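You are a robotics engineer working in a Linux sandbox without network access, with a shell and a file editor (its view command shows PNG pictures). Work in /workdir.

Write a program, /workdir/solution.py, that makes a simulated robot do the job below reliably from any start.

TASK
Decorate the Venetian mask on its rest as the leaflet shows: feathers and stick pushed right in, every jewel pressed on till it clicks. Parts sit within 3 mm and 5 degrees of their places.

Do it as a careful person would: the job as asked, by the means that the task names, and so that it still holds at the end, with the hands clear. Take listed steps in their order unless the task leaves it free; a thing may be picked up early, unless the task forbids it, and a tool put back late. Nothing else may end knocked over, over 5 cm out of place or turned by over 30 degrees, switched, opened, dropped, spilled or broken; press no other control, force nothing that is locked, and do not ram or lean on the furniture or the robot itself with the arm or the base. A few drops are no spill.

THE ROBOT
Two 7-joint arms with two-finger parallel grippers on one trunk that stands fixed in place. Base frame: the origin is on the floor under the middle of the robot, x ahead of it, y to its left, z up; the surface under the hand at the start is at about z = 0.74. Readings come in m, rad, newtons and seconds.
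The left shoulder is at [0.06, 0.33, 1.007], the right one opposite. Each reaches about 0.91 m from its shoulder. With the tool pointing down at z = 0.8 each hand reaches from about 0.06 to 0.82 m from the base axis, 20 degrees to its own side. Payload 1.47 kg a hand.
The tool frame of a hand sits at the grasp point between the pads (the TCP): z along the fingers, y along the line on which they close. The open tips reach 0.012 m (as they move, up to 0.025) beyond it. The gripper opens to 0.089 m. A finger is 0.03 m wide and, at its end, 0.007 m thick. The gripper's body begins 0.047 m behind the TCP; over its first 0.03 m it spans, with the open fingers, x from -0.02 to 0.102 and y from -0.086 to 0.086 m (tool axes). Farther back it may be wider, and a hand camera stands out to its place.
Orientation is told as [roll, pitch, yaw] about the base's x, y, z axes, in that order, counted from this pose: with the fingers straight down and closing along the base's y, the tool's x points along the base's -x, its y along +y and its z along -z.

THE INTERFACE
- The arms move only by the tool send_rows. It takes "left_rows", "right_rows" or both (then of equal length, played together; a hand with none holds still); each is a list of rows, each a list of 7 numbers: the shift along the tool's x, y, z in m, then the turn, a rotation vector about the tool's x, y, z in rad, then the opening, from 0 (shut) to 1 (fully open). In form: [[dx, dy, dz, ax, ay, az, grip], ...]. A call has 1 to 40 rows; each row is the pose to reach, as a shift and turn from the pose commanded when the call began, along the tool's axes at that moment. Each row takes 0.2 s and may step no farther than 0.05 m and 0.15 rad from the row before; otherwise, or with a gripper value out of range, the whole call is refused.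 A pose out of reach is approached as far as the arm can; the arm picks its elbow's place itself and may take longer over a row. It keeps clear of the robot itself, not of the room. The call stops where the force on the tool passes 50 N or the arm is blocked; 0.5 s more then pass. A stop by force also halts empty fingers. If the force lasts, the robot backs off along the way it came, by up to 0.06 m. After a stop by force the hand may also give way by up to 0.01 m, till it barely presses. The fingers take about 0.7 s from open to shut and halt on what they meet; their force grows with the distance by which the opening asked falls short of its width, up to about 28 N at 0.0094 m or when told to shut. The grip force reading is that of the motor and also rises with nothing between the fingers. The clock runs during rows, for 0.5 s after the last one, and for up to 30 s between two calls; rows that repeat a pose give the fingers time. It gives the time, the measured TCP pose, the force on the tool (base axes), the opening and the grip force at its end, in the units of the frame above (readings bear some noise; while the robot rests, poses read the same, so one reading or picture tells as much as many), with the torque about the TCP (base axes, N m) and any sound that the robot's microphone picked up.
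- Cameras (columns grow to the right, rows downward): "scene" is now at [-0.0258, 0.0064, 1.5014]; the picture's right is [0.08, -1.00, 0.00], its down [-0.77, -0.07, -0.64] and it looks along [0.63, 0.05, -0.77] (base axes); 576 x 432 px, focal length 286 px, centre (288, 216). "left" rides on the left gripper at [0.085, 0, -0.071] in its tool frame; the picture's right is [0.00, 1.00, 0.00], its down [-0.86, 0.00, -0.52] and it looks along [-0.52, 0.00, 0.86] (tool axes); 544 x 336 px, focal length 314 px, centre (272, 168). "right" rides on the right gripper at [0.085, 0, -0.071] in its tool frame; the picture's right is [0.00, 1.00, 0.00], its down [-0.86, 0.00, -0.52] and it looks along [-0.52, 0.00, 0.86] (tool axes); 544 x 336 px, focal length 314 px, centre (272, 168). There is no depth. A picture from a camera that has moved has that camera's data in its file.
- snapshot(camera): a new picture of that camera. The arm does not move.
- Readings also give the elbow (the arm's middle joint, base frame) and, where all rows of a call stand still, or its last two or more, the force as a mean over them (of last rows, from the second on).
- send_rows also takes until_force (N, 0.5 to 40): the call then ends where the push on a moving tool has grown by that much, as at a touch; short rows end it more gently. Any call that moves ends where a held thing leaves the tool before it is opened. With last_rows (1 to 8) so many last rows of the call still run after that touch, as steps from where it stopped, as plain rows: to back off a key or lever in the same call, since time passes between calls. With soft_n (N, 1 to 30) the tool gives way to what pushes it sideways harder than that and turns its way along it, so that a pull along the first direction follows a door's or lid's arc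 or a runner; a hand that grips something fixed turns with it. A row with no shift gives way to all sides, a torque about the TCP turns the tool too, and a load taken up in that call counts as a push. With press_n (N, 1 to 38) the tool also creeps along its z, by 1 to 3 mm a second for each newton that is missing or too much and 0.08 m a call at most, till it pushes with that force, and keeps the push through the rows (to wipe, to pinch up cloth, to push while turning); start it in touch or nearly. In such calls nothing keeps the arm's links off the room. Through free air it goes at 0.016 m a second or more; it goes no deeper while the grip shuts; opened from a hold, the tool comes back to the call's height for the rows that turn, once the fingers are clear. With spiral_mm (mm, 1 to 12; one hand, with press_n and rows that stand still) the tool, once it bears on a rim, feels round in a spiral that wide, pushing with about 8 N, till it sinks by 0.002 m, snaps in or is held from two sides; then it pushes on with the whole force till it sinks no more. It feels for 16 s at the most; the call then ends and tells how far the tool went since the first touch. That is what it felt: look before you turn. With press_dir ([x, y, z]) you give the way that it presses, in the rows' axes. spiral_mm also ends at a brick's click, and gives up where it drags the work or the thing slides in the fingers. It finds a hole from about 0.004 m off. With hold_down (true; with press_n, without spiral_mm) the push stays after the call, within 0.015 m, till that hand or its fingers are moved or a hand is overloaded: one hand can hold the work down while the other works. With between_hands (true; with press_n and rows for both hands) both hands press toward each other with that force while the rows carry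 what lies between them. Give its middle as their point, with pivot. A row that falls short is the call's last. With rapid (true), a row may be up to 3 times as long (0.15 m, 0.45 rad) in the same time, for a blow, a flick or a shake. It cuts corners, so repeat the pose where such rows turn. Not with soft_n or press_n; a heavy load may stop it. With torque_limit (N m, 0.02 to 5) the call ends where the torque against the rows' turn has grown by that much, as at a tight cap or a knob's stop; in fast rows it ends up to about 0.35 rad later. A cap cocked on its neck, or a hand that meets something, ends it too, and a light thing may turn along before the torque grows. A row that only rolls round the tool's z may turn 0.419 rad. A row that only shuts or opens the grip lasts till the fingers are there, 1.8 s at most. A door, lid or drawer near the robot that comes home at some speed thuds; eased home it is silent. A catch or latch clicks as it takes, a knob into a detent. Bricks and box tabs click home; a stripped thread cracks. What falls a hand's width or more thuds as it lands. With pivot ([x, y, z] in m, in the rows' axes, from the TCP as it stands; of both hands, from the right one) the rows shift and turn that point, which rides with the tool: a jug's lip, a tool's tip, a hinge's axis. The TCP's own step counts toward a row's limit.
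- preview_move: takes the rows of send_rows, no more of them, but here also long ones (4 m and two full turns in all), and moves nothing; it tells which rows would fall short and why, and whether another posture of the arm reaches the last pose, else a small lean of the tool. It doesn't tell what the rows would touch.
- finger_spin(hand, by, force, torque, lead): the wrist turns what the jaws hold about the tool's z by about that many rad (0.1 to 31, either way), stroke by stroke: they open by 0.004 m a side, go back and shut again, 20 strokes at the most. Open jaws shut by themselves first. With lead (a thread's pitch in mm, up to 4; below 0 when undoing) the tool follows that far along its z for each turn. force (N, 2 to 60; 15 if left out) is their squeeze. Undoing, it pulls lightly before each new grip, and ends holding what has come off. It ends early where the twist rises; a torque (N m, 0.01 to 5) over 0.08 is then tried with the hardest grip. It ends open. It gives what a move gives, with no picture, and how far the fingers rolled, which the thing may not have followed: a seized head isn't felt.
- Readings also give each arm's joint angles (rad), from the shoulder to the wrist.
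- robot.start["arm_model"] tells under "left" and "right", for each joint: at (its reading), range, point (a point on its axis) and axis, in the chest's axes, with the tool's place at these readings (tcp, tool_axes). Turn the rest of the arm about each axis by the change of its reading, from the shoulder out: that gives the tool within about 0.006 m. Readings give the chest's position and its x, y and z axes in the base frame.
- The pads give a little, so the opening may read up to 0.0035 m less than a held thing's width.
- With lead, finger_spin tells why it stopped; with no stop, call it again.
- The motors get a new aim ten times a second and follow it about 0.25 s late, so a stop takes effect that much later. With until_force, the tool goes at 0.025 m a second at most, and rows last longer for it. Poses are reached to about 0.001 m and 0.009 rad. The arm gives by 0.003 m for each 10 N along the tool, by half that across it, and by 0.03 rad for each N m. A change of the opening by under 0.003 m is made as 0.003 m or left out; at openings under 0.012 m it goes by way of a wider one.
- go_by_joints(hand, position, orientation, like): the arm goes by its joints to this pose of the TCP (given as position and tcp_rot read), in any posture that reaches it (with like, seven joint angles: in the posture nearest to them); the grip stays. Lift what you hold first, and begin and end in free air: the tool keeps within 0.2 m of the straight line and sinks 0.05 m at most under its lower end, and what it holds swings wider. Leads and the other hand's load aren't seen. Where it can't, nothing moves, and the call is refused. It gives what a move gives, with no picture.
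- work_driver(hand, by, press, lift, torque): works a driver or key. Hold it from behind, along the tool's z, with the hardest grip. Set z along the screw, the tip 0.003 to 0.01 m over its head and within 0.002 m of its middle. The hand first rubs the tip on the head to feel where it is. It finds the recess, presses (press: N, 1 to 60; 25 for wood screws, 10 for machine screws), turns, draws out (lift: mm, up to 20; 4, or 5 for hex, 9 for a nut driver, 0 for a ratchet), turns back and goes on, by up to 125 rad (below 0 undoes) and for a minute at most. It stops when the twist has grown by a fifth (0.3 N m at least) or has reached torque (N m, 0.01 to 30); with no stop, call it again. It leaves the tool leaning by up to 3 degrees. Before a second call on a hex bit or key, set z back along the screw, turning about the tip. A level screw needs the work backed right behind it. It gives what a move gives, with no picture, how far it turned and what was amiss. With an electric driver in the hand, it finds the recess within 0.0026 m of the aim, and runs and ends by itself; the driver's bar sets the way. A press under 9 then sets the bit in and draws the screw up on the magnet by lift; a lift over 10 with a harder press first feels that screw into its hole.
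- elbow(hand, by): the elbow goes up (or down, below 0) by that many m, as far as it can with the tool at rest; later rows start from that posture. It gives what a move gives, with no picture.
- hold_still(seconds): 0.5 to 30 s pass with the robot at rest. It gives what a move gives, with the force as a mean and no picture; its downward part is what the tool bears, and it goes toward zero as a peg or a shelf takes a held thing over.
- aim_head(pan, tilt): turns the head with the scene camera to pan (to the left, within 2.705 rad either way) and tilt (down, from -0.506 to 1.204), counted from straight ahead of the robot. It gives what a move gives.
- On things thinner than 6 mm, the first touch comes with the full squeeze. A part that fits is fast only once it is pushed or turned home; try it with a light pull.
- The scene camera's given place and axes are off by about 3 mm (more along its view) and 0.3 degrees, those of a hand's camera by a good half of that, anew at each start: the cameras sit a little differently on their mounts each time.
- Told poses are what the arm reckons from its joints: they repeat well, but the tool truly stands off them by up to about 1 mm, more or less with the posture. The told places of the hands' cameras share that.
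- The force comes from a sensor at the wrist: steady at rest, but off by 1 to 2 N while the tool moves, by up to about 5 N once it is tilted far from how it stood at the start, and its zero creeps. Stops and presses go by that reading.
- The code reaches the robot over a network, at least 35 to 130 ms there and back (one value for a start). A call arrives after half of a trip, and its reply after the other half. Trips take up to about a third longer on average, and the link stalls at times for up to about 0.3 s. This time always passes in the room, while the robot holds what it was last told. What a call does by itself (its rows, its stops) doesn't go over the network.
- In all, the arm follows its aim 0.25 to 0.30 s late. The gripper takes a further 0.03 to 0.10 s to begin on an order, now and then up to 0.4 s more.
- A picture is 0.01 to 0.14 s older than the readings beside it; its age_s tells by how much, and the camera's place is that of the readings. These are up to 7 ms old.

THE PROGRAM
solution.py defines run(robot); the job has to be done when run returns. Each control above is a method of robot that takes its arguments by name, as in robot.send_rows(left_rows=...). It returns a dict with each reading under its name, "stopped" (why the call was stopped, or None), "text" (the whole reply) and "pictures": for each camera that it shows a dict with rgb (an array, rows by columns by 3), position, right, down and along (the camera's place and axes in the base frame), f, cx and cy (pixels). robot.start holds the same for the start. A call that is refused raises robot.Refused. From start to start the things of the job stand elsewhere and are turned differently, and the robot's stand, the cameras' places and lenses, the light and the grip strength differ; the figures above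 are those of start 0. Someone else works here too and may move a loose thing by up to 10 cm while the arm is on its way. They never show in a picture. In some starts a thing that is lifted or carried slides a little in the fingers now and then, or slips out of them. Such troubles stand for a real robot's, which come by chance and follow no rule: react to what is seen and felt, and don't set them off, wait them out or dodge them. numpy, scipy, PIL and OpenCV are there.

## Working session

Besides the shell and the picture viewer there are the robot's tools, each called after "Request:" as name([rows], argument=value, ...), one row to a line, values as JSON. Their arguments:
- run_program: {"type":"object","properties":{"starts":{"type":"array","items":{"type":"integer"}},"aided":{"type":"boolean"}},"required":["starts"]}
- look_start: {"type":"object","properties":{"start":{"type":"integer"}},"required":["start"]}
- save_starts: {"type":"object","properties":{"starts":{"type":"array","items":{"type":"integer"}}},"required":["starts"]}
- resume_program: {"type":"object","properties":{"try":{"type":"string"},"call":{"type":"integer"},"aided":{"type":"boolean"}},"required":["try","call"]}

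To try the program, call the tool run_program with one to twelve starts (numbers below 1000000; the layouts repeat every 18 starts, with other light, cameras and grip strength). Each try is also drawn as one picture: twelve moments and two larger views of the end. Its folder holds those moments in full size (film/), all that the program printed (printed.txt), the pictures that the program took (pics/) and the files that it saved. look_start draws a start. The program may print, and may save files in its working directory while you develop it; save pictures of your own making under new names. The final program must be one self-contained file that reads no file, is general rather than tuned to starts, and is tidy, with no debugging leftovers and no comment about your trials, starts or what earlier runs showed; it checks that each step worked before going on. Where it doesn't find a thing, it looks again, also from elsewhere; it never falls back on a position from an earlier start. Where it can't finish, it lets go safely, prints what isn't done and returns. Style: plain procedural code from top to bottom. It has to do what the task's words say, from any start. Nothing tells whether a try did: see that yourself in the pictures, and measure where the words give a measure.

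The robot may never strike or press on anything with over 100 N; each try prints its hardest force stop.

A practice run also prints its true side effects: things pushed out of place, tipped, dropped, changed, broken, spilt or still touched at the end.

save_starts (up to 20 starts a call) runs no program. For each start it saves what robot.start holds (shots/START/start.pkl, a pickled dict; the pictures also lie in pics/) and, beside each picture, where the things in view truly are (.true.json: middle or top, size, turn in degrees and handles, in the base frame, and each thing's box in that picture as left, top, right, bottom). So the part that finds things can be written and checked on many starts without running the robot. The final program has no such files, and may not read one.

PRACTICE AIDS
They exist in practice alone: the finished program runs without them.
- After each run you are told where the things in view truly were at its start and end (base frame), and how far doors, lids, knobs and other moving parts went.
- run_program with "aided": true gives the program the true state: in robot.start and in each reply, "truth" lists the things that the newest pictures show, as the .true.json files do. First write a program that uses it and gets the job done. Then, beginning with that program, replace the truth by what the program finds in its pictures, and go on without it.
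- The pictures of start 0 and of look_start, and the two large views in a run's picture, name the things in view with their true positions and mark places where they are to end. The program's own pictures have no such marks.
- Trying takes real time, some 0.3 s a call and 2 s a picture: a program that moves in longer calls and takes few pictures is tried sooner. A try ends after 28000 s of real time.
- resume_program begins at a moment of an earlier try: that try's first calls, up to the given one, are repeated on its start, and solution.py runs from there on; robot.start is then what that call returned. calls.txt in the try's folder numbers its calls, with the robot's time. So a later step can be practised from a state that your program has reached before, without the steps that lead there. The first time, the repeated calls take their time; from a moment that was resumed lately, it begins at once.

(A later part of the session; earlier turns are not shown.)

```bash
cd /workdir/dev; cat p7_jewels.py p8_run.py dbg.py off.py x2.py mk.sh ed.py pv.sh rs.py
```

```text
# ---------------------------------------------------------------- jewels

RIGHTING_HEADING = 110 * DEG


def floor_under(point):
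    """The height of the board or the table at a point."""
    x, y, _ = apply(inv(state['board']), point)
    on_board = cv2.pointPolygonTest(np.float32(BOARD), (x, y), False) > 0
    return state['board'][2, 3] + (BOARD_Z if on_board else TABLE_Z)


def work_outlines():
    """The outlines of the mask and of the parts on it."""
    edges = [(state['mask'], MASK)] + [(place_of(name), layer[3]) for name in state['done']
                                       for layer in SHAPES.get(name, [])]
    return [apply(T, np.insert(edge_points(edge, False)[0], 2, 0, axis=1)) for T, edge in edges]


def loose_jewels(view):
    """Spots in a picture that may be jewels, off the mask."""
    level = state['board'][2, 3] + (BOARD_Z + TABLE_Z) / 2 + JEWEL_MIDDLE
    area = pose(onto(view, view['middle'], level), yaw_of(state['board']))
    size = view['at'][2, 3] - level
    work = [np.float32(project(view, edge)) for edge in work_outlines()]
    spots = []
    for point, amounts in spot_jewels(view, area, (0.6 * size, 1.1 * size)):
        pixel = project(view, point)
        point = onto(view, pixel, floor_under(point) + JEWEL_MIDDLE)
        x, y, _ = apply(inv(state['board']), point)
        if -0.24 < x < 0.19 and abs(y) < 0.5 and all(cv2.pointPolygonTest(edge, pixel, True) < -4 for edge in work):
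            spots.append((point, amounts))
    return spots


def promise(amounts, colour):
    """How much a spot looks like the wanted jewel. One that shows no stone may be any of them."""
    stone = max(amounts[c] for c in STONES)
    if stone < 0.06:
        return (amounts['gold'] + amounts['pearl']) if colour == 'pearl' else amounts['gold'] / 20
    return stone if colour != 'pearl' and amounts[colour] > stone / 2 else 0


def look_at_jewel(hand, point):
    """Pictures a jewel from two sides; gives its colour, its pose and the pictures."""
    views = []
    for side in sorted((1, -1), key=lambda s: s * (point[1] - arms[hand]['at'][1, 3])):
        travel(hand, above(tool(point + (-45 * MM, 80 * MM * side, 0), np.pi)), WIDE)
        views.append(picture(hand))
        near = [spot for spot, _ in spot_jewels(views[-1], pose(point), (15 * MM, 15 * MM))
                if norm(spot - point) < 25 * MM]
        if near and len(views) == 1:
            point = min(near, key=lambda spot: norm(spot - point))
    colour, J, share = fit_jewel(views, point)
    return (colour if share > 0.5 else None), J, views


def find_jewel(peg):
    """Searches the work area for a peg's jewel; gives the hand over it, its pose and the pictures."""
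    colour, tried = JEWELS[peg][0], []
    guess = state['last seen'].get(peg, apply(state['board'], (-0.16, 0.18, 0)))
    for view in overviews(guess):
        for point, amounts in sorted(loose_jewels(view), key=lambda spot: -promise(spot[1], colour)):
            if promise(amounts, colour) > 0.01 and all(norm(point - other) > 12 * MM for other in tried):
                hand = hand_for(point, apply(state['mask'], PEGS[peg]))
                if from_shoulder(hand, point)[0] > REACH - 0.05:
                    hand = hand_for(point, reach=0)
                seen, J, views = look_at_jewel(hand, point)
                if seen in (colour, None):
                    forget(point, 11 * MM)
                if seen == colour:
                    return hand, J, views
                tried.append(point)
    raise Trouble('its jewel was not found')


def obstacles(views, J):
    """Points that the fingers have to keep clear of: other jewels, the mask, the board's edge."""
    points = [circle(spot[:2], 8 * MM) for view in views for spot, _ in loose_jewels(view)
              if norm((spot - J[:3, 3])[:2]) > 11 * MM] + [edge[:, :2] for edge in work_outlines()]
    if J[2, 3] < state['board'][2, 3] + BOARD_Z:
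        points.append(apply(state['board'], np.insert(edge_points(BOARD, False)[0], 2, 0, axis=1))[:, :2])
    return np.insert(np.vstack(points), 2, 0, axis=1)


def jewel_grip(J, colour, heading, ahead):
    """The tool's pose that has a jewel's collar so far ahead of the middle of the pads."""
    collar = apply(J, (0, 0, -2.5 * MM))
    collar[2] = floor_under(collar) + MM
    return pose(collar, heading) @ tool((-ahead, 0, 0), 0, 0, jewel_width(colour))


def take_jewel(hand, colour, J, views, choices):
    """Grips a jewel in the best of the (heading, ahead, cost) choices for which the fingers have
    room; gives its pose in the tool's frame."""
    width, points = jewel_width(colour), obstacles(views, J)

    def worth(choice):
        G = jewel_grip(J, colour, *choice[:2])
        x, y, _ = abs(apply(inv(G), points)).T
        room = np.maximum(x - 15 * MM, y - width / 2 - 11 * MM).min()
        return min(room, 3 * MM) - choice[2] - MM * (wrist_room(hand, G) < 20 * DEG)

    heading, ahead, _ = max(choices, key=worth)
    travel(hand, raised(jewel_grip(J, colour, heading, ahead), 24 * MM), width + 24 * MM)
    tipped = tilt_of(J) > 20 * DEG
    J, share = refine_jewel(views + [picture(hand)], colour, J, (2, 2, 10 * tipped, 10 * tipped))
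    if share < 0.4:
        raise Trouble('the jewel has been moved')
    at = take(hand, raised(jewel_grip(J, colour, heading, ahead), -2.5 * MM), width, 3.5 * MM, width, (1 if tipped else 2) * MM)
    held = inv(at) @ J
    held[1, 3] = 0
    return held


def free_spot(near):
    """A place on the board in front of the mask with room to lean the hand, close to a point."""
    others = np.array([spot for view in state['overviews'].values() for spot, _ in loose_jewels(view)] + [UP])
    spots = [state['board'] @ pose((x * MM, y * MM, BOARD_Z), RIGHTING_HEADING)
             for x in (-155, -140, -125) for y in range(-40, 361, 10)]

    def worth(S):
        x, y, _ = apply(inv(S), others).T
        room = np.maximum(abs(x - 15 * MM) - 25 * MM, abs(y)).min()
        return min(room, 40 * MM) - 0.02 * norm(S[:3, 3] - near)

    return max(spots, key=worth)


def shift_jewel(hand, colour, J, views, spot):
    """Sets a jewel down on a spot, with a tipped one's stone pointing against the spot's heading."""
    azimuth = np.arctan2(J[1, 2], J[0, 2]) if tilt_of(J) > 20 * DEG else np.pi
    choices = [(azimuth + turn, ahead * MM, 3 * MM * abs(np.sin(turn)) + abs(ahead) * 0.1 * MM)
               for turn in np.arange(0, 360, 15) * DEG for ahead in (-10, -7, 0, 7, 10)]
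    held = take_jewel(hand, colour, J, views, choices)
    at = arms[hand]['at']
    foot = pose(np.r_[(at @ held)[:2, 3], floor_under(J[:3, 3])], azimuth + np.pi)
    down = spot @ inv(foot) @ at
    travel(hand, raised(down, 6 * MM))
    feel(hand, raised(down, -4 * MM))
    release(hand, 4 * MM)


def turn_jewel(hand, colour, J, views):
    """Rolls a tipped jewel by leaning the hand: off its stone onto its side, or from there to
    where it drops onto its base."""
    heading = np.arctan2(-J[1, 2], -J[0, 2])
    lean = min(60 * DEG, tilt_of(J) - 80 * DEG) if tilt_of(J) > 108 * DEG else 60 * DEG
    held = take_jewel(hand, colour, J, views, [(heading, 9.5 * MM, 0)])
    at = arms[hand]['aim']
    collar = apply(at @ held, (0, 0, -2.5 * MM))
    way = [raised(pose(collar, heading, lean * share) @ inv(pose(collar, heading)) @ at, 8 * MM)
           for share in np.linspace(0, 1, 7)]
    move(hand, *way, rest=2)
    feel(hand, raised(way[-1], -10 * MM), step=MM)
    release(hand, 4 * MM)


def pick_jewel(peg):
    """Finds a peg's jewel, stands it up if need be, and grips it; gives the hand, and the jewel's
    place in the tool's frame."""
    colour, top = JEWELS[peg][0], apply(state['mask'], PEGS[peg])
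    hand, J, views = find_jewel(peg)
    spot = None
    for _ in range(8):
        tipped = tilt_of(J) > 20 * DEG
        if not tipped and from_shoulder(hand, top)[0] < REACH:
            choices = [(np.pi + turn, ahead * MM, abs(turn) * 0.3 * MM + (abs(ahead) - 7) * 0.4 * MM)
                       for turn in np.arange(-180, 180, 15) * DEG for ahead in (-7, -10)]
            return hand, take_jewel(hand, colour, J, views, choices)[:3, 3]
        if tipped and spot is not None and unit(J[:2, 2]) @ spot[:2, 0] < -0.85:
            turn_jewel(hand, colour, J, views)
        else:
            spot = free_spot(J[:3, 3] if tipped else top)
            shift_jewel(hand, colour, J, views, spot)
            J = raised(spot, JEWEL_MIDDLE)
        hand = 'left' if tipped else hand_for(J[:3, 3], top)
        seen, J, views = look_at_jewel(hand, J[:3, 3])
        if seen != colour:
            raise Trouble('the jewel is not where it was set down')
    raise Trouble('the jewel does not stay upright')


def press(hand, force):
    """Presses down; tells whether a click was heard. The arm gives outward under such a load, so
    the command leans toward the shoulder."""
    arm = arms[hand]
    bearing = from_shoulder(hand, arm['at'][:3, 3])[1]
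    way = -UP - 0.35 * pose(yaw=bearing)[:3, 0]
    stopped = feel(hand, shifted(arm['aim'], way * force * 1.1 * MM), force=force, step=1.5 * MM)
    clicked = any(sound in str(state['reply'].get('heard')) for sound in ('snap', 'click'))
    if not stopped:
        move(hand, arm['at'], step=5 * MM)
    return clicked


def set_jewel(peg):
    """Presses a jewel onto its peg till it clicks."""
    colour, heading = JEWELS[peg]
    hand, held = pick_jewel(peg)
    arm = arms[hand]

    def on_peg(height, nudge=(0, 0)):
        jewel = state['mask'] @ pose(PEGS[peg], heading * DEG) @ pose((*nudge, JEWEL_MIDDLE + height))
        return jewel @ DOWN @ pose(-held)

    travel(hand, on_peg(16 * MM))
    for nudge in NUDGES:
        view = picture(hand)
        J, share = refine_jewel([view], colour, pose(apply(view['tool'], held)), (1, 0.3, 0, 0))
        follow_mask(view)
        approach(hand, on_peg(3 * MM, nudge))
        feel(hand, on_peg(-8 * MM, nudge), force=3, step=MM)
        if arm['at'][2, 3] < on_peg(-1.5 * MM)[2, 3]:
            break
        move(hand, on_peg(16 * MM), step=6 * MM, rest=1)
    else:
        raise Trouble('the jewel does not find its peg')
    clicked = press(hand, 28)
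    release(hand, 2.5 * MM)
    if not clicked:
        top = state['mask'] @ tool(PEGS[peg] + UP * jewel_rings(colour)[1][-1, 0], heading * DEG)
        set_grip(hand, 0)
        approach(hand, raised(top, 9 * MM))
        feel(hand, raised(top, -6 * MM))
        clicked = press(hand, 39) or arm['at'][2, 3] < top[2, 3] + 1.7 * MM
        move(hand, above(arm['aim']), step=8 * MM)
    if not clicked:
        raise Trouble('the jewel did not click')


# ---------------------------------------------------------------- the job

def persist(step, name):
    """Tries a step a few times, letting go safely after each failure; tells whether it worked."""
    for _ in range(5):
        try:
            let_go()
            step(*[name] * (step is not prepare))
            state['done'].append(name)
            return True
        except (Trouble, state['robot'].Refused) as trouble:
            print(f'{name}: {trouble}')
            state['last seen'][name] = min((arm['at'][:3, 3] for arm in arms.values()), key=lambda at: at[2])
    return False


def run(robot):
    begin(robot)
    steps = ([(prepare, 'finding the mask')] + [(insert_rod, name) for name in SOCKETS]
             + [(lay_flat, name) for name in FLATS] + [(set_jewel, peg) for peg in JEWELS]
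             + [(push_home, name) for name in list(SOCKETS)[1:] + ['stick']])
    for step, name in steps:
        if name == 'upper middle':
            state['overviews'].clear()
        if not persist(step, name):
            break
    let_go()
    for hand in arms:
        park(hand)

import pickle as _pk, time as _time, traceback as _tb
np.set_printoptions(precision=1, suppress=True, linewidth=200)
_log = {'f': None, 'calls': 0, 'meta': {}, 'depth': 0, 'name': '', 'truth': [], 'M0': None}
def log(*a):
    if _log['f'] is None: _log['f'] = open('log.txt', 'w')
    _log['f'].write(f"[{_log['calls']}] " + ' '.join(str(x) for x in a) + '\n'); _log['f'].flush()
def _six(T): return np.r_[T[:3, 3] * 1e3, Rotation.from_matrix(T[:3, :3]).as_euler('xyz') / DEG]
def _s(v): return '(' + ' '.join(f'{x:.1f}' for x in v) + ')'
def _rel(T): return _s(_six(inv(state['board']) @ T if 'board' in state else T))
def _tell(*names):
    for t in _log['truth']:
        if 'yaw' in t and any(n in t['name'] for n in names) and 'board' in state:
            log('      truth', t['name'], _s((t['centre'] - state['board'][:3, 3]) * 1e3), t['yaw'], t['tilt'])
class Spy:
    def __init__(s, r): s._r = r; s.start = r.start; s.Refused = r.Refused
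    def __getattr__(s, n):
        f = getattr(s._r, n)
        def g(**k):
            _log['calls'] += 1
            r = f(**k)
            if n == 'send_rows':
                h = 'left' if 'left_rows' in k else 'right'
                extra = [l[:150] for l in r['text'].split('\n') if not l.startswith(('left', 'right', 'chest', 'head', 't:', 'stopped in row'))]
                st = r['stopped'] or ''
                if extra or st or k.get('until_force', 5) != 5:
                    log('    mv', h[0], k.get('until_force', ''), _s((r[h + '_position'] + arms[h]['offset'] - state['board'][:3, 3]) * 1e3) if 'board' in state else '', 'F', _s(r[h + '_contact_force']), 'w', round(r[h + '_opening'] * 1e3, 1), 'T' if 'as much as was asked' in st else st[:140], *extra)
            if n == 'snapshot':
                if 'heard' in r['text']: log('HEARD in snapshot', r['text'])
                c = k['camera']; _log['truth'] = r.get('truth', [])
                d = {a: b for a, b in state['reply'].items() if a.startswith(('left_', 'right_'))}
                d.update(pic={a: b for a, b in r['pictures'][c].items() if a != 'rgb'}, cam=c, gains=state['gains'][c].copy(), mount=arms[c]['mount'] if c in arms else None,
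                         truth=_log['truth'], name=_log['name'], where=[f.name for f in _tb.extract_stack()[:-2] if f.name != 'w'][-1], **{a: state.get(a) for a in ('mask', 'board')}, done=list(state['done']), offsets={h: arms[h]['offset'] for h in arms})
                _log['meta'][_log['calls']] = d; cv2.imwrite(f"v{_log['calls']:03d}.png", np.uint8(r['pictures'][c]['rgb'])[..., ::-1])
            return r
        return g
def _trace(name, show):
    f = globals()[name]
    def w(*a, **k):
        r = f(*a, **k); show(r, *a, **k); return r
    globals()[name] = w
def _nm(shape): return next((n for n, s in SHAPES.items() if s is shape), 'work')
def _key(): n = _log['name']; return JEWELS[n][0] + (' s' if JEWELS[n][0] == 'pearl' else ' j') if n in JEWELS else n.replace(' brow', ' yellow').replace(' frill', ' pink')
def _near(J):
    L = [t for t in _log['truth'] if 'jewel' in t['name'] or 'stud' in t['name']]
    if not L: return ''
    t = min(L, key=lambda t: norm(t['centre'] - J[:3, 3])); return f"err {_s((J[:3, 3] - t['centre']) * 1e3)} {t['name'][:5]} T{t['tilt']}"
_trace('search', lambda r, v, sh, *a: log('  search', _nm(sh), f'{r[0]:.2f}', _rel(r[1])))
_trace('fit_outline', lambda r, v, sh, *a: log('  fit', _nm(sh), len(v), f'{r[1]:.2f}', _rel(r[0])))
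_trace('refine_jewel', lambda r, v, c, T, *a: log('  jewel', c, len(v), f'{r[1]:.2f}', _s(apply(inv(state['board']), r[0][:3, 3]) * 1e3), 'moved', _s((r[0] - T)[:3, 3] * 1e3), 'tilt', round(tilt_of(r[0]) / DEG), 'az', round(np.arctan2(r[0][1, 2], r[0][0, 2]) / DEG), _near(r[0])))
_trace('take', lambda r, h, G, w, *a: log('  take', h, _rel(r @ DOWN), 'off', _s((r - G)[:3, 3] * 1e3), 'w', round(w * 1e3, 1), round(arms[h]['opening'] * 1e3, 1), state['reply'][h + '_grasp_force']))
_trace('sight', lambda r, h, n, held: (log('  SIGHT', n, _s(_six(inv(held) @ r))), _tell(_key(), 'card mask')))
_trace('check_part', lambda r, h, n: (log('  CHECK', n, _s(np.r_[r[:3] * 1e3, r[3:] / DEG])), _tell(_key())))
_trace('calibrate', lambda r, h: log('  CAL', h, _s(_six(state['mask'])), _s(_six(inv(MOUNT) @ arms[h]['mount']))))
_persist = persist
def persist(step, name):
    _log['name'] = name; log('STEP', name, 't', state['reply'].get('t'), 'cpu', round(_time.process_time()))
    if step is push_home and name == 'purple feather':
        for h in arms: park(h)
        picture('scene'); log('BEFORE PUSH'); _tell('feather', 'stick', 'card mask', 'board')
    _log['meta'][name + '2' * (step is push_home)] = _pk.dumps((_log['calls'], {k: v for k, v in state.items() if k not in ('robot', 'overviews', 'reply')}, arms))
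    return True if state['done'].count(name) > (step is push_home) else _persist(step, name)
_print = print
def print(*a): log('PRINT', *a); _print(*[str(x)[:90] for x in a])
_run = run
def run(robot):
    try:
        _run(Spy(robot))
        if 'truth' in robot.start:
            _log['name'] = 'end'; picture('scene'); _tell('feather', 'stick', 'card mask')
    finally:
        _pk.dump(_log['meta'], open('meta.pk', 'wb'))
# offline harness: loads the solution's parts and replays saved pictures: load(run dir); V(call number)
import glob, pickle, time, os, sys
from PIL import Image
for _f in sorted(glob.glob('/workdir/dev/p[0-9]_*.py')): exec(compile(open(_f).read(), _f, 'exec'))
np.set_printoptions(precision=2, suppress=True, linewidth=170)
class Fake:
    def snapshot(s, camera): return {'pictures': {camera: s.d['pic']}}
META = {}
def load(D):
    D = glob.glob(f'/workdir/runs/{D}')[0] if D[0] != '/' else D
    META.clear(); META.update({k: v for k, v in pickle.load(open(D + '/meta.pk', 'rb')).items() if isinstance(k, int)})
    r = Fake(); r.D = D; r.start = META[min(META)]; begin(r); return META
def V(n):
    d = META[n]; r = state['robot']; d['pic']['rgb'] = cv2.imread(f'{r.D}/v{n:03d}.png')[..., ::-1]; r.d = d
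    for h in arms: arms[h]['offset'] = d['offsets'][h]
    read(d); state['gains'][d['cam']] = d['gains']; state.update({k: d[k] for k in ('mask', 'board', 'done')})
    state['work'] = SHAPES['mask'] + [(FLATS[f][0], FLATS[f][3] * CARD, CARD, FLATS[f][1], []) for f in d['done'] if f in FLATS]
    if d['cam'] != 'scene': arms[d['cam']]['mount'] = d['mount']
    v = picture(d['cam']); v['d'] = d; return v
def save(a, n='a'):
    Image.fromarray(np.clip(a, 0, 255).astype(np.uint8)).save(f'/workdir/pics/{n}.png')
for _f in glob.glob('/workdir/pics/a.png'): os.remove(_f)
def sheet(ims, cols, n='a'):
    H = max(i.shape[0] for i in ims); W = max(i.shape[1] for i in ims)
    ims = [np.pad(i, ((0, H - i.shape[0]), (0, W - i.shape[1]), (0, 0))) for i in ims]
    while len(ims) % cols: ims.append(ims[0] * 0)
    save(np.vstack([np.hstack(ims[i:i + cols]) for i in range(0, len(ims), cols)]), n)
def draw(v, shape, T, sc=1, im=None):
    if im is None: im = cv2.resize(np.clip(v['rgb'] * (.6 + .4 * v['clear'][..., None]) + 40 * (1 - v['clear'][..., None]), 0, 255).astype(np.uint8), None, fx=sc, fy=sc, interpolation=cv2.INTER_CUBIC)
    r = match_edges(v, shape, T, 2); e = misfit(v, T, r)
    for p, ee, s in zip(project(v, apply(T, r[:, :3])), e, r[:, 7]):
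        cv2.circle(im, tuple(np.int32(np.round((p + .5) * sc - .5))), 1 if sc > 1 else 0, (0, 255, 0) if abs(ee) < 1.2 and s > .3 else (255, 0, 0), -1)
    return im
def jdraw(vs, c, T, gain=1.3):
    o = []
    for v in vs:
        p = jewel_patch(v, T[:3, 3]); im = cv2.resize(np.clip(sample(v['rgb'], p['pixels']) * gain, 0, 255).astype(np.uint8), None, fx=2.5, fy=2.5, interpolation=cv2.INTER_CUBIC)
        for sh in draw_jewel(p, c, T):
            cv2.drawContours(im, cv2.findContours(np.uint8(cv2.resize(np.float32(sh), None, fx=2.5, fy=2.5) > .5), cv2.RETR_LIST, 1)[0], -1, (255, 0, 255), 1)
        o.append(im)
    return np.hstack(o)
def six(T): u = untwist(T); return np.r_[u[:3] * 1e3, u[3:] / DEG]
TRUE = {0:(.477,.13),1:(.427,-.07),2:(.527,-.02),3:(.527,-.07),4:(.477,.08),5:(.577,.03),6:(.527,.03),7:(.577,.03),8:(.527,.03),9:(.477,.08),10:(.577,-.07),11:(.527,-.07),12:(.527,-.02),13:(.477,.08),14:(.477,.08),15:(.477,-.02),16:(.427,-.07),17:(.527,.03)}
_cal = calibrate
def calibrate(hand):
    M = _cal(hand); arm = arms[hand]; A = arm['aim']; d, b = from_shoulder(hand, A[:3, 3]); R = pose(yaw=b)[:3, :3]
    for k in (0, .35):
        move(hand, shifted(A, (-UP - k * R[:, 0]) * 9 * MM), step=5 * MM, rest=1); log('STIFF', hand, round(d, 3), k, _s(arm['force'] @ R))
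    move(hand, raised(A, 3 * MM))
    return M
#!/bin/sh
# mk.sh [extra files]: builds solution.py with debugging; "mk.sh final" builds it without
cd /workdir/dev
if [ "$1" = final ]; then cat p[0-9]_*.py > ../solution.py; else cat p[0-9]_*.py dbg.py "$@" > ../solution.py; fi
python3 lint.py
import glob
def ed(*pairs):
    for a,b in zip(pairs[::2],pairs[1::2]):
        fs=[f for f in sorted(glob.glob('/workdir/dev/p[0-9]_*.py'))+['/workdir/dev/dbg.py'] if a in open(f).read()]
        if len(fs)!=1 or open(fs[0]).read().count(a)!=1: print('!!! NO UNIQUE MATCH',fs,a[:70]); continue
        s=open(fs[0]).read(); open(fs[0],'w').write(s.replace(a,b))
def fn(src):
    """replaces whole top-level functions by name; unknown ones go in front of the next known one"""
    import re
    pend=''
    for part in re.split(r'\n\n\n(?=def )',src.strip('\n')):
        name=re.match(r'def (\w+)',part).group(1)
        for f in sorted(glob.glob('/workdir/dev/p[0-9]_*.py')):
            s=open(f).read(); m=re.search(r'^def %s\(.*?(?=\n\n\n|\n*\Z)'%name,s,re.S|re.M)
            if m: open(f,'w').write(s[:m.start()]+pend+part+s[m.end():]); pend=''; break
        else: pend+=part+'\n\n\n'
    if pend: print('!!! NOT PLACED',pend[:60])
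def rm(*names):
    import re
    for name in names:
        for f in sorted(glob.glob('/workdir/dev/p[0-9]_*.py')):
            s=open(f).read(); open(f,'w').write(re.sub(r'^def %s\(.*?(\n\n\n|\Z)'%name,'',s,flags=re.S|re.M).rstrip('\n')+'\n')
#!/bin/sh
# pv.sh rundir cols scale call...  -> pics/m1.png
rm -f /workdir/pics/m1.png; cd /workdir/runs/$1 || exit; c=$2; s=$3; shift 3
python3 /workdir/dev/mont.py /workdir/pics/m1.png $c $s $(printf 'v%03d.png ' "$@")
# rs.py rundir step [extra.py]: builds solution.py that resumes at the start of that step; prints the call
import sys,pickle,base64,os,glob
D=glob.glob('/workdir/runs/'+sys.argv[1])[0]; m=pickle.load(open(D+'/meta.pk','rb')); blob=m[sys.argv[2]]; n=pickle.loads(blob)[0]
while n in m: n-=1
open('/tmp/res.py','w').write(f'''
import base64 as _b64
_begin = begin
def begin(robot):
    _begin(robot); n, s, a = _pk.loads(_b64.b64decode({base64.b64encode(blob)!r})); _log['calls'] = {n}
    state.update(s)
    for h in arms: arms[h].update(a[h])
''')
os.system('/workdir/dev/mk.sh /tmp/res.py '+' '.join(sys.argv[3:])); print('resume',os.path.basename(D),n)
```

```bash
cd /workdir/runs; ls | tail -20; wc -l 022_*/log.txt; cut -c1-170 022_start41/log.txt | head -230
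```

```text
010_start0
011_start0
012_start0
013_start0
014_start0
015_start0
016_start0
017_start0
018_start0
019_start0
020_start0
021_start0
022_start37
022_start40
022_start41
022_start43
022_start46
022_start48
022_start49
022_start50
   462 022_start37/log.txt
   292 022_start40/log.txt
   593 022_start41/log.txt
   315 022_start43/log.txt
   384 022_start46/log.txt
   330 022_start48/log.txt
   466 022_start49/log.txt
   282 022_start50/log.txt
  3124 total
[0] STEP finding the mask t 0.0 cpu 0
[4]   search work 0.88 (578.3 32.0 777.0 0.0 0.0 0.0)
[4]   fit work 1 0.76 (577.3 32.0 777.0 0.0 0.0 0.0)
[6]   search work 0.71 (0.3 -4.0 0.0 -0.0 -0.0 0.0)
[20]     mv l 2.5 (-24.2 -3.7 24.8) F (-0.2 0.1 0.6) w 0.0 T
[20]   fit work 5 0.97 (0.2 -2.1 0.5 -0.0 -0.0 0.0)
[20]   CAL left (577.5 29.9 777.5 0.0 0.0 0.1) (-0.8 -0.0 -1.1 0.1 0.0 -0.1)
[21] STIFF left 0.578 0 (-6.8 2.1 16.2)
[22] STIFF left 0.578 0.35 (-1.6 1.9 14.0)
[26]   search work 0.80 (-1.7 2.0 0.0 0.0 0.0 0.0)
[39]     mv r 2.5 (-26.6 2.2 24.1) F (0.4 -0.1 0.4) w 0.0 T
[39]   fit work 5 0.97 (-1.5 1.9 -0.2 0.0 0.1 0.0)
[39]   CAL right (575.9 31.7 777.3 0.0 0.0 0.1) (0.3 -2.1 0.2 -0.3 0.1 0.1)
[40] STIFF right 0.61 0 (-7.1 -1.1 15.2)
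[41] PRINT finding the mask: the right arm fell short
[45]   search work 0.87 (2.4 0.3 -0.3 0.0 0.0 -0.1)
[45]   fit work 1 0.81 (0.6 0.5 -0.3 -0.0 0.0 -0.0)
[47]   search work 0.77 (0.3 -2.0 0.0 0.0 -0.0 -0.0)
[60]     mv l 2.5 (-24.6 -2.1 24.3) F (0.2 -0.1 0.6) w 0.0 T
[60]   fit work 5 0.97 (0.2 -2.2 0.0 -0.0 -0.0 -0.1)
[60]   CAL left (576.8 30.0 777.0 0.0 0.0 0.0) (-1.0 -0.8 -1.2 -0.1 0.1 -0.0)
[61] STIFF left 0.576 0 (-8.6 -1.4 17.0)
[62] STIFF left 0.576 0.35 (0.2 -0.9 13.4)
[66]   search work 0.78 (-1.7 2.0 0.0 0.0 0.0 0.0)
[79]     mv r 2.5 (-26.4 2.1 25.1) F (0.2 0.0 0.8) w 0.0 T
[79]   fit work 5 0.97 (-0.8 1.8 0.8 0.0 0.0 0.1)
[79]   CAL right (575.9 31.8 777.8 0.0 0.0 0.1) (0.4 -1.7 0.1 -0.3 -0.0 0.1)
[80] STIFF right 0.609 0 (-7.4 -2.3 15.6)
[81] STIFF right 0.609 0.35 (-0.5 -1.0 13.4)
[82] STEP stick t 148.8 cpu 2
[85]   search stick 0.34 (-143.4 -234.3 -13.0 0.0 0.0 -90.0)
[85]   fit stick 1 0.37 (-143.5 -235.5 -12.2 -0.1 -0.0 -90.0)
[87]   search stick 0.44 (-143.5 -235.5 -12.2 0.0 0.0 -90.0)
[87]   fit stick 1 0.50 (-142.5 -235.1 -11.9 0.0 -0.8 -90.4)
[89]   fit stick 2 0.51 (-143.5 -236.1 -14.9 -0.0 -1.9 -90.0)
[89]   fit stick 1 0.52 (-143.6 -235.5 -12.0 -0.0 0.0 -90.0)
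[91]     mv r 2.5 (-143.5 -285.7 6.4) F (0.1 0.2 0.1) w 18.0 
[92]   take right (-143.8 -285.6 6.4 -0.2 0.0 -89.8) off (-0.3 -0.1 0.1) w 8.5 8.3 28.1
[96]   fit stick 1 0.90 (-61.4 -106.6 3.8 -0.1 -0.0 -147.7)
[96]   fit work 1 0.83 (-0.3 -0.1 -0.0 0.0 0.0 0.0)
[96]   SIGHT stick (0.9 -0.2 0.2 0.0 0.1 0.0)
[96]       truth gold stick (-123.9 -147.8 1.2) 122.0 3
[96]       truth card mask (1.1 -1.8 -3.8) -90.0 0
[98]     mv r 3 (-98.4 -131.2 6.4) F (0.4 0.0 -0.1) w 8.3 T
[100]   fit stick 1 0.85 (-62.3 -106.5 3.0 -0.1 -0.0 -147.7)
[100]   fit work 1 0.62 (0.8 0.5 -0.0 0.0 -0.0 0.1)
[100]   SIGHT stick (0.8 -0.1 0.2 0.0 0.1 0.0)
[100]       truth gold stick (-124.9 -147.8 0.2) 122.0 3
[100]       truth card mask (1.1 -0.8 -3.8) -90.0 0
[102]     mv r 3 (-98.4 -131.2 6.7) F (-0.1 -0.1 0.0) w 8.3 T
[104]   fit stick 1 0.85 (-61.1 -106.5 3.5 -0.1 -0.0 -147.7)
[104]   fit work 1 0.84 (0.6 0.9 -0.0 0.0 -0.0 0.2)
[104]   SIGHT stick (0.9 -0.1 0.3 0.0 0.1 0.0)
[104]       truth gold stick (-123.9 -147.8 1.2) 122.0 3
[104]       truth card mask (1.1 -0.8 -3.8) -90.0 0
[106]     mv r 3 (-98.9 -130.5 8.2) F (0.1 -0.3 -0.1) w 8.3 T
[108]   fit stick 1 0.93 (-60.7 -106.3 3.8 -0.1 0.0 -147.7)
[108]   fit work 1 0.83 (0.5 0.9 -0.0 0.0 -0.0 0.3)
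[108]   SIGHT stick (0.9 -0.2 0.2 0.0 0.1 0.1)
[108]       truth gold stick (-123.9 -147.8 1.2) 122.0 3
[108]       truth card mask (1.1 -0.8 -3.8) -90.0 0
[110]     mv r 3 (-80.0 -119.2 5.3) F (-0.7 -0.4 0.5) w 8.3 T
[114]   fit stick 1 0.37 (-38.0 -92.3 -10.3 0.1 2.8 -147.8)
[114]   fit work 1 0.96 (0.5 0.5 -0.0 0.0 -0.0 0.3)
[114]   CHECK stick (0.5 -0.4 -0.0 0.1 0.8 -0.2)
[114]       truth gold stick (-101.9 -133.8 -15.8) 122.0 3
[114] STEP purple feather t 206.4 cpu 3
[114]   search purple feather 0.19 (-84.2 -266.3 -13.0 0.0 0.0 -40.0)
[114]   fit purple feather 1 0.40 (-83.2 -267.5 -13.3 0.0 -0.0 -40.2)
[116]   search purple feather 0.77 (129.9 -207.9 -13.0 0.0 0.0 -90.0)
[116]   fit purple feather 1 0.97 (130.2 -205.2 -7.2 0.0 -0.0 -90.0)
[118]   search purple feather 0.73 (131.7 -199.2 -7.2 0.0 0.0 -90.0)
[118]   fit purple feather 1 0.64 (131.2 -200.8 -7.7 0.0 -0.0 -90.0)
[120]   fit purple feather 2 0.80 (129.6 -205.6 -13.1 -0.0 -0.7 -89.9)
[120]   fit purple feather 1 0.94 (129.6 -206.2 -12.0 0.0 -0.0 -90.0)
[122]     mv r 2.5 (130.3 -241.1 12.5) F (0.5 0.2 1.2) w 17.6 
[123]   take right (130.1 -241.2 12.5 0.0 -15.1 -90.1) off (0.4 0.6 -0.2) w 8.0 7.9 28.0
[127]   fit purple feather 1 0.94 (60.4 50.9 4.1 -0.2 -5.7 34.2)
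[127]   fit work 1 0.88 (0.5 0.7 -0.0 0.0 0.0 0.3)
[127]   SIGHT purple feather (-0.9 -0.2 0.3 0.0 1.5 0.1)
[127]       truth purple feather (121.1 90.2 9.2) -56.0 4
[127]       truth card mask (1.1 -0.8 -3.8) -90.0 0
[129]     mv r 3 (84.7 68.2 17.0) F (0.2 0.6 -0.1) w 7.9 T
[131]   fit purple feather 1 0.94 (61.8 51.6 5.2 -0.0 -4.3 34.2)
[131]   fit work 1 0.88 (0.9 0.7 0.0 0.0 -0.0 0.3)
[131]   SIGHT purple feather (-0.8 -0.2 1.2 0.0 2.3 0.1)
[131]       truth purple feather (122.1 91.2 8.2) -56.0 4
[131]       truth card mask (1.1 -0.8 -3.8) -90.0 0
[133]     mv r 3 (70.3 57.3 13.6) F (0.8 0.7 0.9) w 7.9 T
[137]   fit purple feather 1 0.81 (41.8 37.9 -12.6 0.0 0.7 34.0)
[137]   fit work 1 0.93 (0.4 0.3 0.0 0.0 -0.0 0.2)
[137]   CHECK purple feather (2.1 -0.1 0.0 0.0 -1.3 0.1)
[137]       truth purple feather (102.1 77.2 -13.8) -56.0 2
[137] STEP orange feather t 249.9 cpu 3
[137]   search orange feather 0.35 (77.4 -262.8 -13.0 0.0 0.0 -90.0)
[137]   fit orange feather 1 0.68 (76.3 -262.1 -9.6 -0.0 -0.1 -90.0)
[139]   search orange feather 0.57 (83.1 -259.2 -9.5 0.0 0.0 -93.0)
[139]   fit orange feather 1 0.40 (85.5 -256.0 -10.1 0.0 -1.0 -94.1)
[139]   search orange feather 0.19 (-84.2 -266.3 -13.0 0.0 0.0 -40.0)
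[139]   fit orange feather 1 0.40 (-83.2 -267.5 -13.3 0.0 -0.0 -40.2)
[141]   search orange feather 0.33 (77.1 -262.6 -13.0 0.0 0.0 -90.0)
[141]   fit orange feather 1 0.69 (76.5 -262.9 -10.0 -0.0 -0.1 -89.9)
[143]   search orange feather 0.57 (83.3 -258.5 -9.9 0.0 0.0 -92.9)
[143]   fit orange feather 1 0.35 (85.5 -255.9 -9.9 0.0 -0.9 -94.2)
[145]   search orange feather 0.65 (78.2 -264.9 -13.0 0.0 0.0 -90.0)
[145]   fit orange feather 1 0.95 (77.2 -264.5 -8.3 -0.1 0.0 -90.2)
[147]   search orange feather 0.56 (84.1 -257.2 -8.3 0.0 0.0 -93.2)
[147]   fit orange feather 1 0.39 (85.9 -257.2 -8.1 0.0 -0.1 -94.2)
[149]   search orange feather 0.18 (-31.1 -339.9 -13.0 0.0 0.0 -90.0)
[149]   fit orange feather 1 0.50 (-33.1 -342.0 -10.8 -0.0 0.0 -88.6)
[152]   search orange feather 0.18 (-38.5 -287.6 -13.0 0.0 0.0 150.0)
[152]   fit orange feather 1 0.26 (-39.9 -287.7 -13.0 0.0 0.0 149.1)
[155]   search orange feather 0.21 (-48.1 -296.1 -13.0 0.0 0.0 -65.0)
[155]   fit orange feather 1 0.07 (-44.9 -294.6 -13.2 -0.0 -0.0 -66.5)
[157]   search orange feather 0.18 (-85.5 -266.0 -13.0 0.0 0.0 -40.0)
[157]   fit orange feather 1 0.44 (-84.5 -266.9 -13.4 -0.0 -0.0 -40.1)
[159]   search orange feather 0.11 (-58.1 -94.9 -13.0 0.0 0.0 -75.0)
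[159]   fit orange feather 1 0.26 (-59.0 -95.6 -13.0 -0.0 0.0 -74.4)
[162]   search orange feather 0.19 (-17.4 327.1 -13.0 0.0 0.0 65.0)
[162]   fit orange feather 1 0.25 (-20.3 330.0 -11.2 -0.0 0.0 63.0)
[164]   search orange feather 0.16 (-15.7 326.6 -13.0 0.0 0.0 -120.0)
[164]   fit orange feather 1 0.15 (-17.1 327.4 -13.0 0.0 0.0 -118.9)
[166]   search orange feather 0.12 (-81.6 247.0 -13.0 0.0 0.0 45.0)
[166]   fit orange feather 1 0.30 (-84.1 249.5 -14.2 0.0 0.0 40.5)
[168]   search orange feather 0.12 (-82.0 249.8 -13.0 0.0 0.0 45.0)
[168]   fit orange feather 1 0.24 (-84.5 252.4 -13.3 0.0 0.0 40.5)
[170]   search orange feather 0.17 (-10.5 336.6 -13.0 0.0 0.0 -120.0)
[170]   fit orange feather 1 0.14 (-14.3 338.6 -12.9 -0.0 0.0 -116.9)
[172]   search orange feather 0.19 (-29.0 295.8 -13.0 0.0 0.0 80.0)
[172]   fit orange feather 1 0.17 (-30.9 294.3 -12.4 0.0 0.0 78.3)
[172] PRINT orange feather: it was not found
[172]   search orange feather 0.19 (-29.0 295.8 -13.0 0.0 0.0 80.0)
[172]   fit orange feather 1 0.17 (-30.9 294.3 -12.4 0.0 0.0 78.3)
[172]   search orange feather 0.17 (-10.5 336.6 -13.0 0.0 0.0 -120.0)
[172]   fit orange feather 1 0.14 (-14.3 338.6 -12.9 -0.0 0.0 -116.9)
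[172]   search orange feather 0.12 (-82.0 249.8 -13.0 0.0 0.0 45.0)
[172]   fit orange feather 1 0.24 (-84.5 252.4 -13.3 0.0 0.0 40.5)
[172]   search orange feather 0.12 (-81.6 247.0 -13.0 0.0 0.0 45.0)
[172]   fit orange feather 1 0.30 (-84.1 249.5 -14.2 0.0 0.0 40.5)
[172]   search orange feather 0.16 (-15.7 326.6 -13.0 0.0 0.0 -120.0)
[172]   fit orange feather 1 0.15 (-17.1 327.4 -13.0 0.0 0.0 -118.9)
[172]   search orange feather 0.19 (-17.4 327.1 -13.0 0.0 0.0 65.0)
[172]   fit orange feather 1 0.25 (-20.3 330.0 -11.2 -0.0 0.0 63.0)
[172]   search orange feather 0.11 (-58.1 -94.9 -13.0 0.0 0.0 -75.0)
[172]   fit orange feather 1 0.26 (-59.0 -95.6 -13.0 -0.0 0.0 -74.4)
[172]   search orange feather 0.18 (-85.5 -266.0 -13.0 0.0 0.0 -40.0)
[172]   fit orange feather 1 0.44 (-84.5 -266.9 -13.4 -0.0 -0.0 -40.1)
[172]   search orange feather 0.21 (-48.1 -296.1 -13.0 0.0 0.0 -65.0)
[172]   fit orange feather 1 0.07 (-44.9 -294.6 -13.2 -0.0 -0.0 -66.5)
[172]   search orange feather 0.18 (-38.5 -287.6 -13.0 0.0 0.0 150.0)
[172]   fit orange feather 1 0.26 (-39.9 -287.7 -13.0 0.0 0.0 149.1)
[172]   search orange feather 0.18 (-31.1 -339.9 -13.0 0.0 0.0 -90.0)
[172]   fit orange feather 1 0.50 (-33.1 -342.0 -10.8 -0.0 0.0 -88.6)
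[172]   search orange feather 0.18 (-42.2 -296.9 -13.0 0.0 0.0 145.0)
[172]   fit orange feather 1 0.20 (-40.8 -295.9 -13.2 0.0 -0.0 147.0)
[172]   search orange feather 0.16 (-37.3 -294.2 -13.0 0.0 0.0 150.0)
[172]   fit orange feather 1 0.19 (-38.2 -294.9 -12.7 0.0 0.0 149.0)
[175]   search orange feather 0.21 (-47.8 -298.1 -13.0 0.0 0.0 -65.0)
[175]   fit orange feather 1 0.10 (-44.0 -295.7 -12.5 -0.0 0.0 -66.8)
[177]   search orange feather 0.18 (-82.7 -266.4 -13.0 0.0 0.0 -40.0)
[177]   fit orange feather 1 0.45 (-83.1 -267.7 -13.0 0.0 -0.0 -40.2)
[179]   search orange feather 0.11 (-58.9 -94.9 -13.0 0.0 0.0 -75.0)
[179]   fit orange feather 1 0.28 (-59.1 -95.1 -13.0 -0.0 0.0 -74.6)
[181]   search orange feather 0.66 (78.2 -262.4 -13.0 0.0 0.0 -90.0)
[181]   fit orange feather 1 0.95 (76.8 -264.1 -8.8 -0.1 -0.0 -90.1)
[183]   search orange feather 0.55 (83.6 -258.2 -8.8 0.0 0.0 -93.1)
[183]   fit orange feather 1 0.34 (85.8 -255.1 -9.2 0.0 -0.8 -94.3)
[185]   search orange feather 0.19 (-32.3 -340.0 -13.0 0.0 0.0 -90.0)
[185]   fit orange feather 1 0.50 (-33.1 -341.7 -11.4 -0.0 0.0 -89.1)
[187]   search orange feather 0.37 (76.2 -262.8 -13.0 0.0 0.0 -90.0)
[187]   fit orange feather 1 0.70 (76.1 -262.5 -10.2 -0.1 -0.0 -89.8)
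[189]   search orange feather 0.57 (82.9 -259.6 -10.1 0.0 0.0 -92.8)
[189]   fit orange feather 1 0.41 (85.5 -256.4 -10.4 0.0 -0.8 -94.4)
[192]   search orange feather 0.12 (-81.0 247.4 -13.0 0.0 0.0 45.0)
[192]   fit orange feather 1 0.32 (-83.8 250.0 -14.4 -0.0 0.0 40.4)
[194]   search orange feather 0.18 (-38.7 -288.1 -13.0 0.0 0.0 150.0)
[194]   fit orange feather 1 0.27 (-40.1 -288.1 -13.0 0.0 0.0 149.2)
[196]   search orange feather 0.20 (-19.8 327.2 -13.0 0.0 0.0 60.0)
[196]   fit orange feather 1 0.16 (-22.0 328.9 -11.3 -0.0 0.0 59.6)
[198]   search orange feather 0.12 (-81.5 249.0 -13.0 0.0 0.0 45.0)
[198]   fit orange feather 1 0.25 (-84.0 252.6 -13.2 0.0 0.0 40.5)
[200]   search orange feather 0.19 (-28.7 295.5 -13.0 0.0 0.0 80.0)
[200]   fit orange feather 1 0.19 (-31.0 296.8 -13.2 0.0 0.0 77.7)
[202]   search orange feather 0.16 (-16.2 325.7 -13.0 0.0 0.0 -120.0)
[202]   fit orange feather 1 0.14 (-17.3 326.0 -13.0 0.0 0.0 -119.1)
[204]   search orange feather 0.17 (-10.4 336.4 -13.0 0.0 0.0 -120.0)
[204]   fit orange feather 1 0.14 (-14.9 338.6 -13.0 -0.0 0.0 -116.2)
[204] PRINT orange feather: it was not found
[204]   search orange feather 0.17 (-10.4 336.4 -13.0 0.0 0.0 -120.0)
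[204]   fit orange feather 1 0.14 (-14.9 338.6 -13.0 -0.0 0.0 -116.2)
[204]   search orange feather 0.16 (-16.2 325.7 -13.0 0.0 0.0 -120.0)
[204]   fit orange feather 1 0.14 (-17.3 326.0 -13.0 0.0 0.0 -119.1)
[204]   search orange feather 0.19 (-28.7 295.5 -13.0 0.0 0.0 80.0)
[204]   fit orange feather 1 0.19 (-31.0 296.8 -13.2 0.0 0.0 77.7)
[204]   search orange feather 0.12 (-81.5 249.0 -13.0 0.0 0.0 45.0)
[204]   fit orange feather 1 0.25 (-84.0 252.6 -13.2 0.0 0.0 40.5)
[204]   search orange feather 0.20 (-19.8 327.2 -13.0 0.0 0.0 60.0)
[204]   fit orange feather 1 0.16 (-22.0 328.9 -11.3 -0.0 0.0 59.6)
[204]   search orange feather 0.18 (-38.7 -288.1 -13.0 0.0 0.0 150.0)
[204]   fit orange feather 1 0.27 (-40.1 -288.1 -13.0 0.0 0.0 149.2)
[204]   search orange feather 0.12 (-81.0 247.4 -13.0 0.0 0.0 45.0)
[204]   fit orange feather 1 0.32 (-83.8 250.0 -14.4 -0.0 0.0 40.4)
[204]   search orange feather 0.17 (-38.2 -294.4 -13.0 0.0 0.0 150.0)
[204]   fit orange feather 1 0.22 (-39.0 -293.7 -12.5 0.0 0.0 149.9)
[204]   search orange feather 0.19 (-32.3 -340.0 -13.0 0.0 0.0 -90.0)
[204]   fit orange feather 1 0.50 (-33.1 -341.7 -11.4 -0.0 0.0 -89.1)
[204]   search orange feather 0.18 (-42.1 -296.8 -13.0 0.0 0.0 145.0)
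[204]   fit orange feather 1 0.22 (-41.2 -295.8 -13.0 0.0 0.0 147.3)
[204]   search orange feather 0.11 (-58.9 -94.9 -13.0 0.0 0.0 -75.0)
[204]   fit orange feather 1 0.28 (-59.1 -95.1 -13.0 -0.0 0.0 -74.6)
[204]   search orange feather 0.18 (-82.7 -266.4 -13.0 0.0 0.0 -40.0)
[204]   fit orange feather 1 0.45 (-83.1 -267.7 -13.0 0.0 -0.0 -40.2)
[204]   search orange feather 0.21 (-47.8 -298.1 -13.0 0.0 0.0 -65.0)
[204]   fit orange feather 1 0.10 (-44.0 -295.7 -12.5 -0.0 0.0 -66.8)
[207]   search orange feather 0.21 (-46.3 -302.2 -13.0 0.0 0.0 -65.0)
[207]   fit orange feather 1 0.13 (-49.0 -304.0 -13.2 -0.0 -0.0 -64.5)
[209]   search orange feather 0.18 (-81.0 -263.7 -13.0 0.0 0.0 -45.0)
[209]   fit orange feather 1 0.47 (-80.3 -267.0 -13.4 0.0 -0.0 -45.2)
[211]   search orange feather 0.11 (-59.6 -115.5 -13.0 0.0 0.0 75.0)
[211]   fit orange feather 1 0.08 (-59.3 -115.6 -13.0 -0.0 0.0 74.9)
[213]   search orange feather 0.61 (75.9 -263.1 -13.0 0.0 0.0 -90.0)
[213]   fit orange feather 1 0.97 (76.0 -264.7 -10.0 -0.0 0.0 -89.9)
[215]   search orange feather 0.56 (82.8 -257.3 -10.0 0.0 0.0 -92.9)
[215]   fit orange feather 1 0.46 (82.5 -252.0 -9.4 -0.0 -1.2 -92.4)
[217]   fit orange feather 2 0.56 (77.4 -258.9 -15.6 -0.1 -2.2 -90.9)
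[217]   fit orange feather 1 0.86 (75.4 -261.6 -12.0 0.0 -0.0 -90.1)
[219]     mv r 2.5 (75.8 -297.6 12.4) F (0.7 -0.2 0.9) w 18.0 
[220]   take right (75.5 -297.7 12.6 0.1 -15.0 -90.2) off (0.2 -0.5 -0.1) w 8.0 7.9 27.7
[224]   fit orange feather 1 0.86 (77.1 0.4 2.3 0.1 -7.4 0.2)
[224]   fit work 1 0.13 (0.0 -0.3 0.0 0.0 -0.0 0.1)
```

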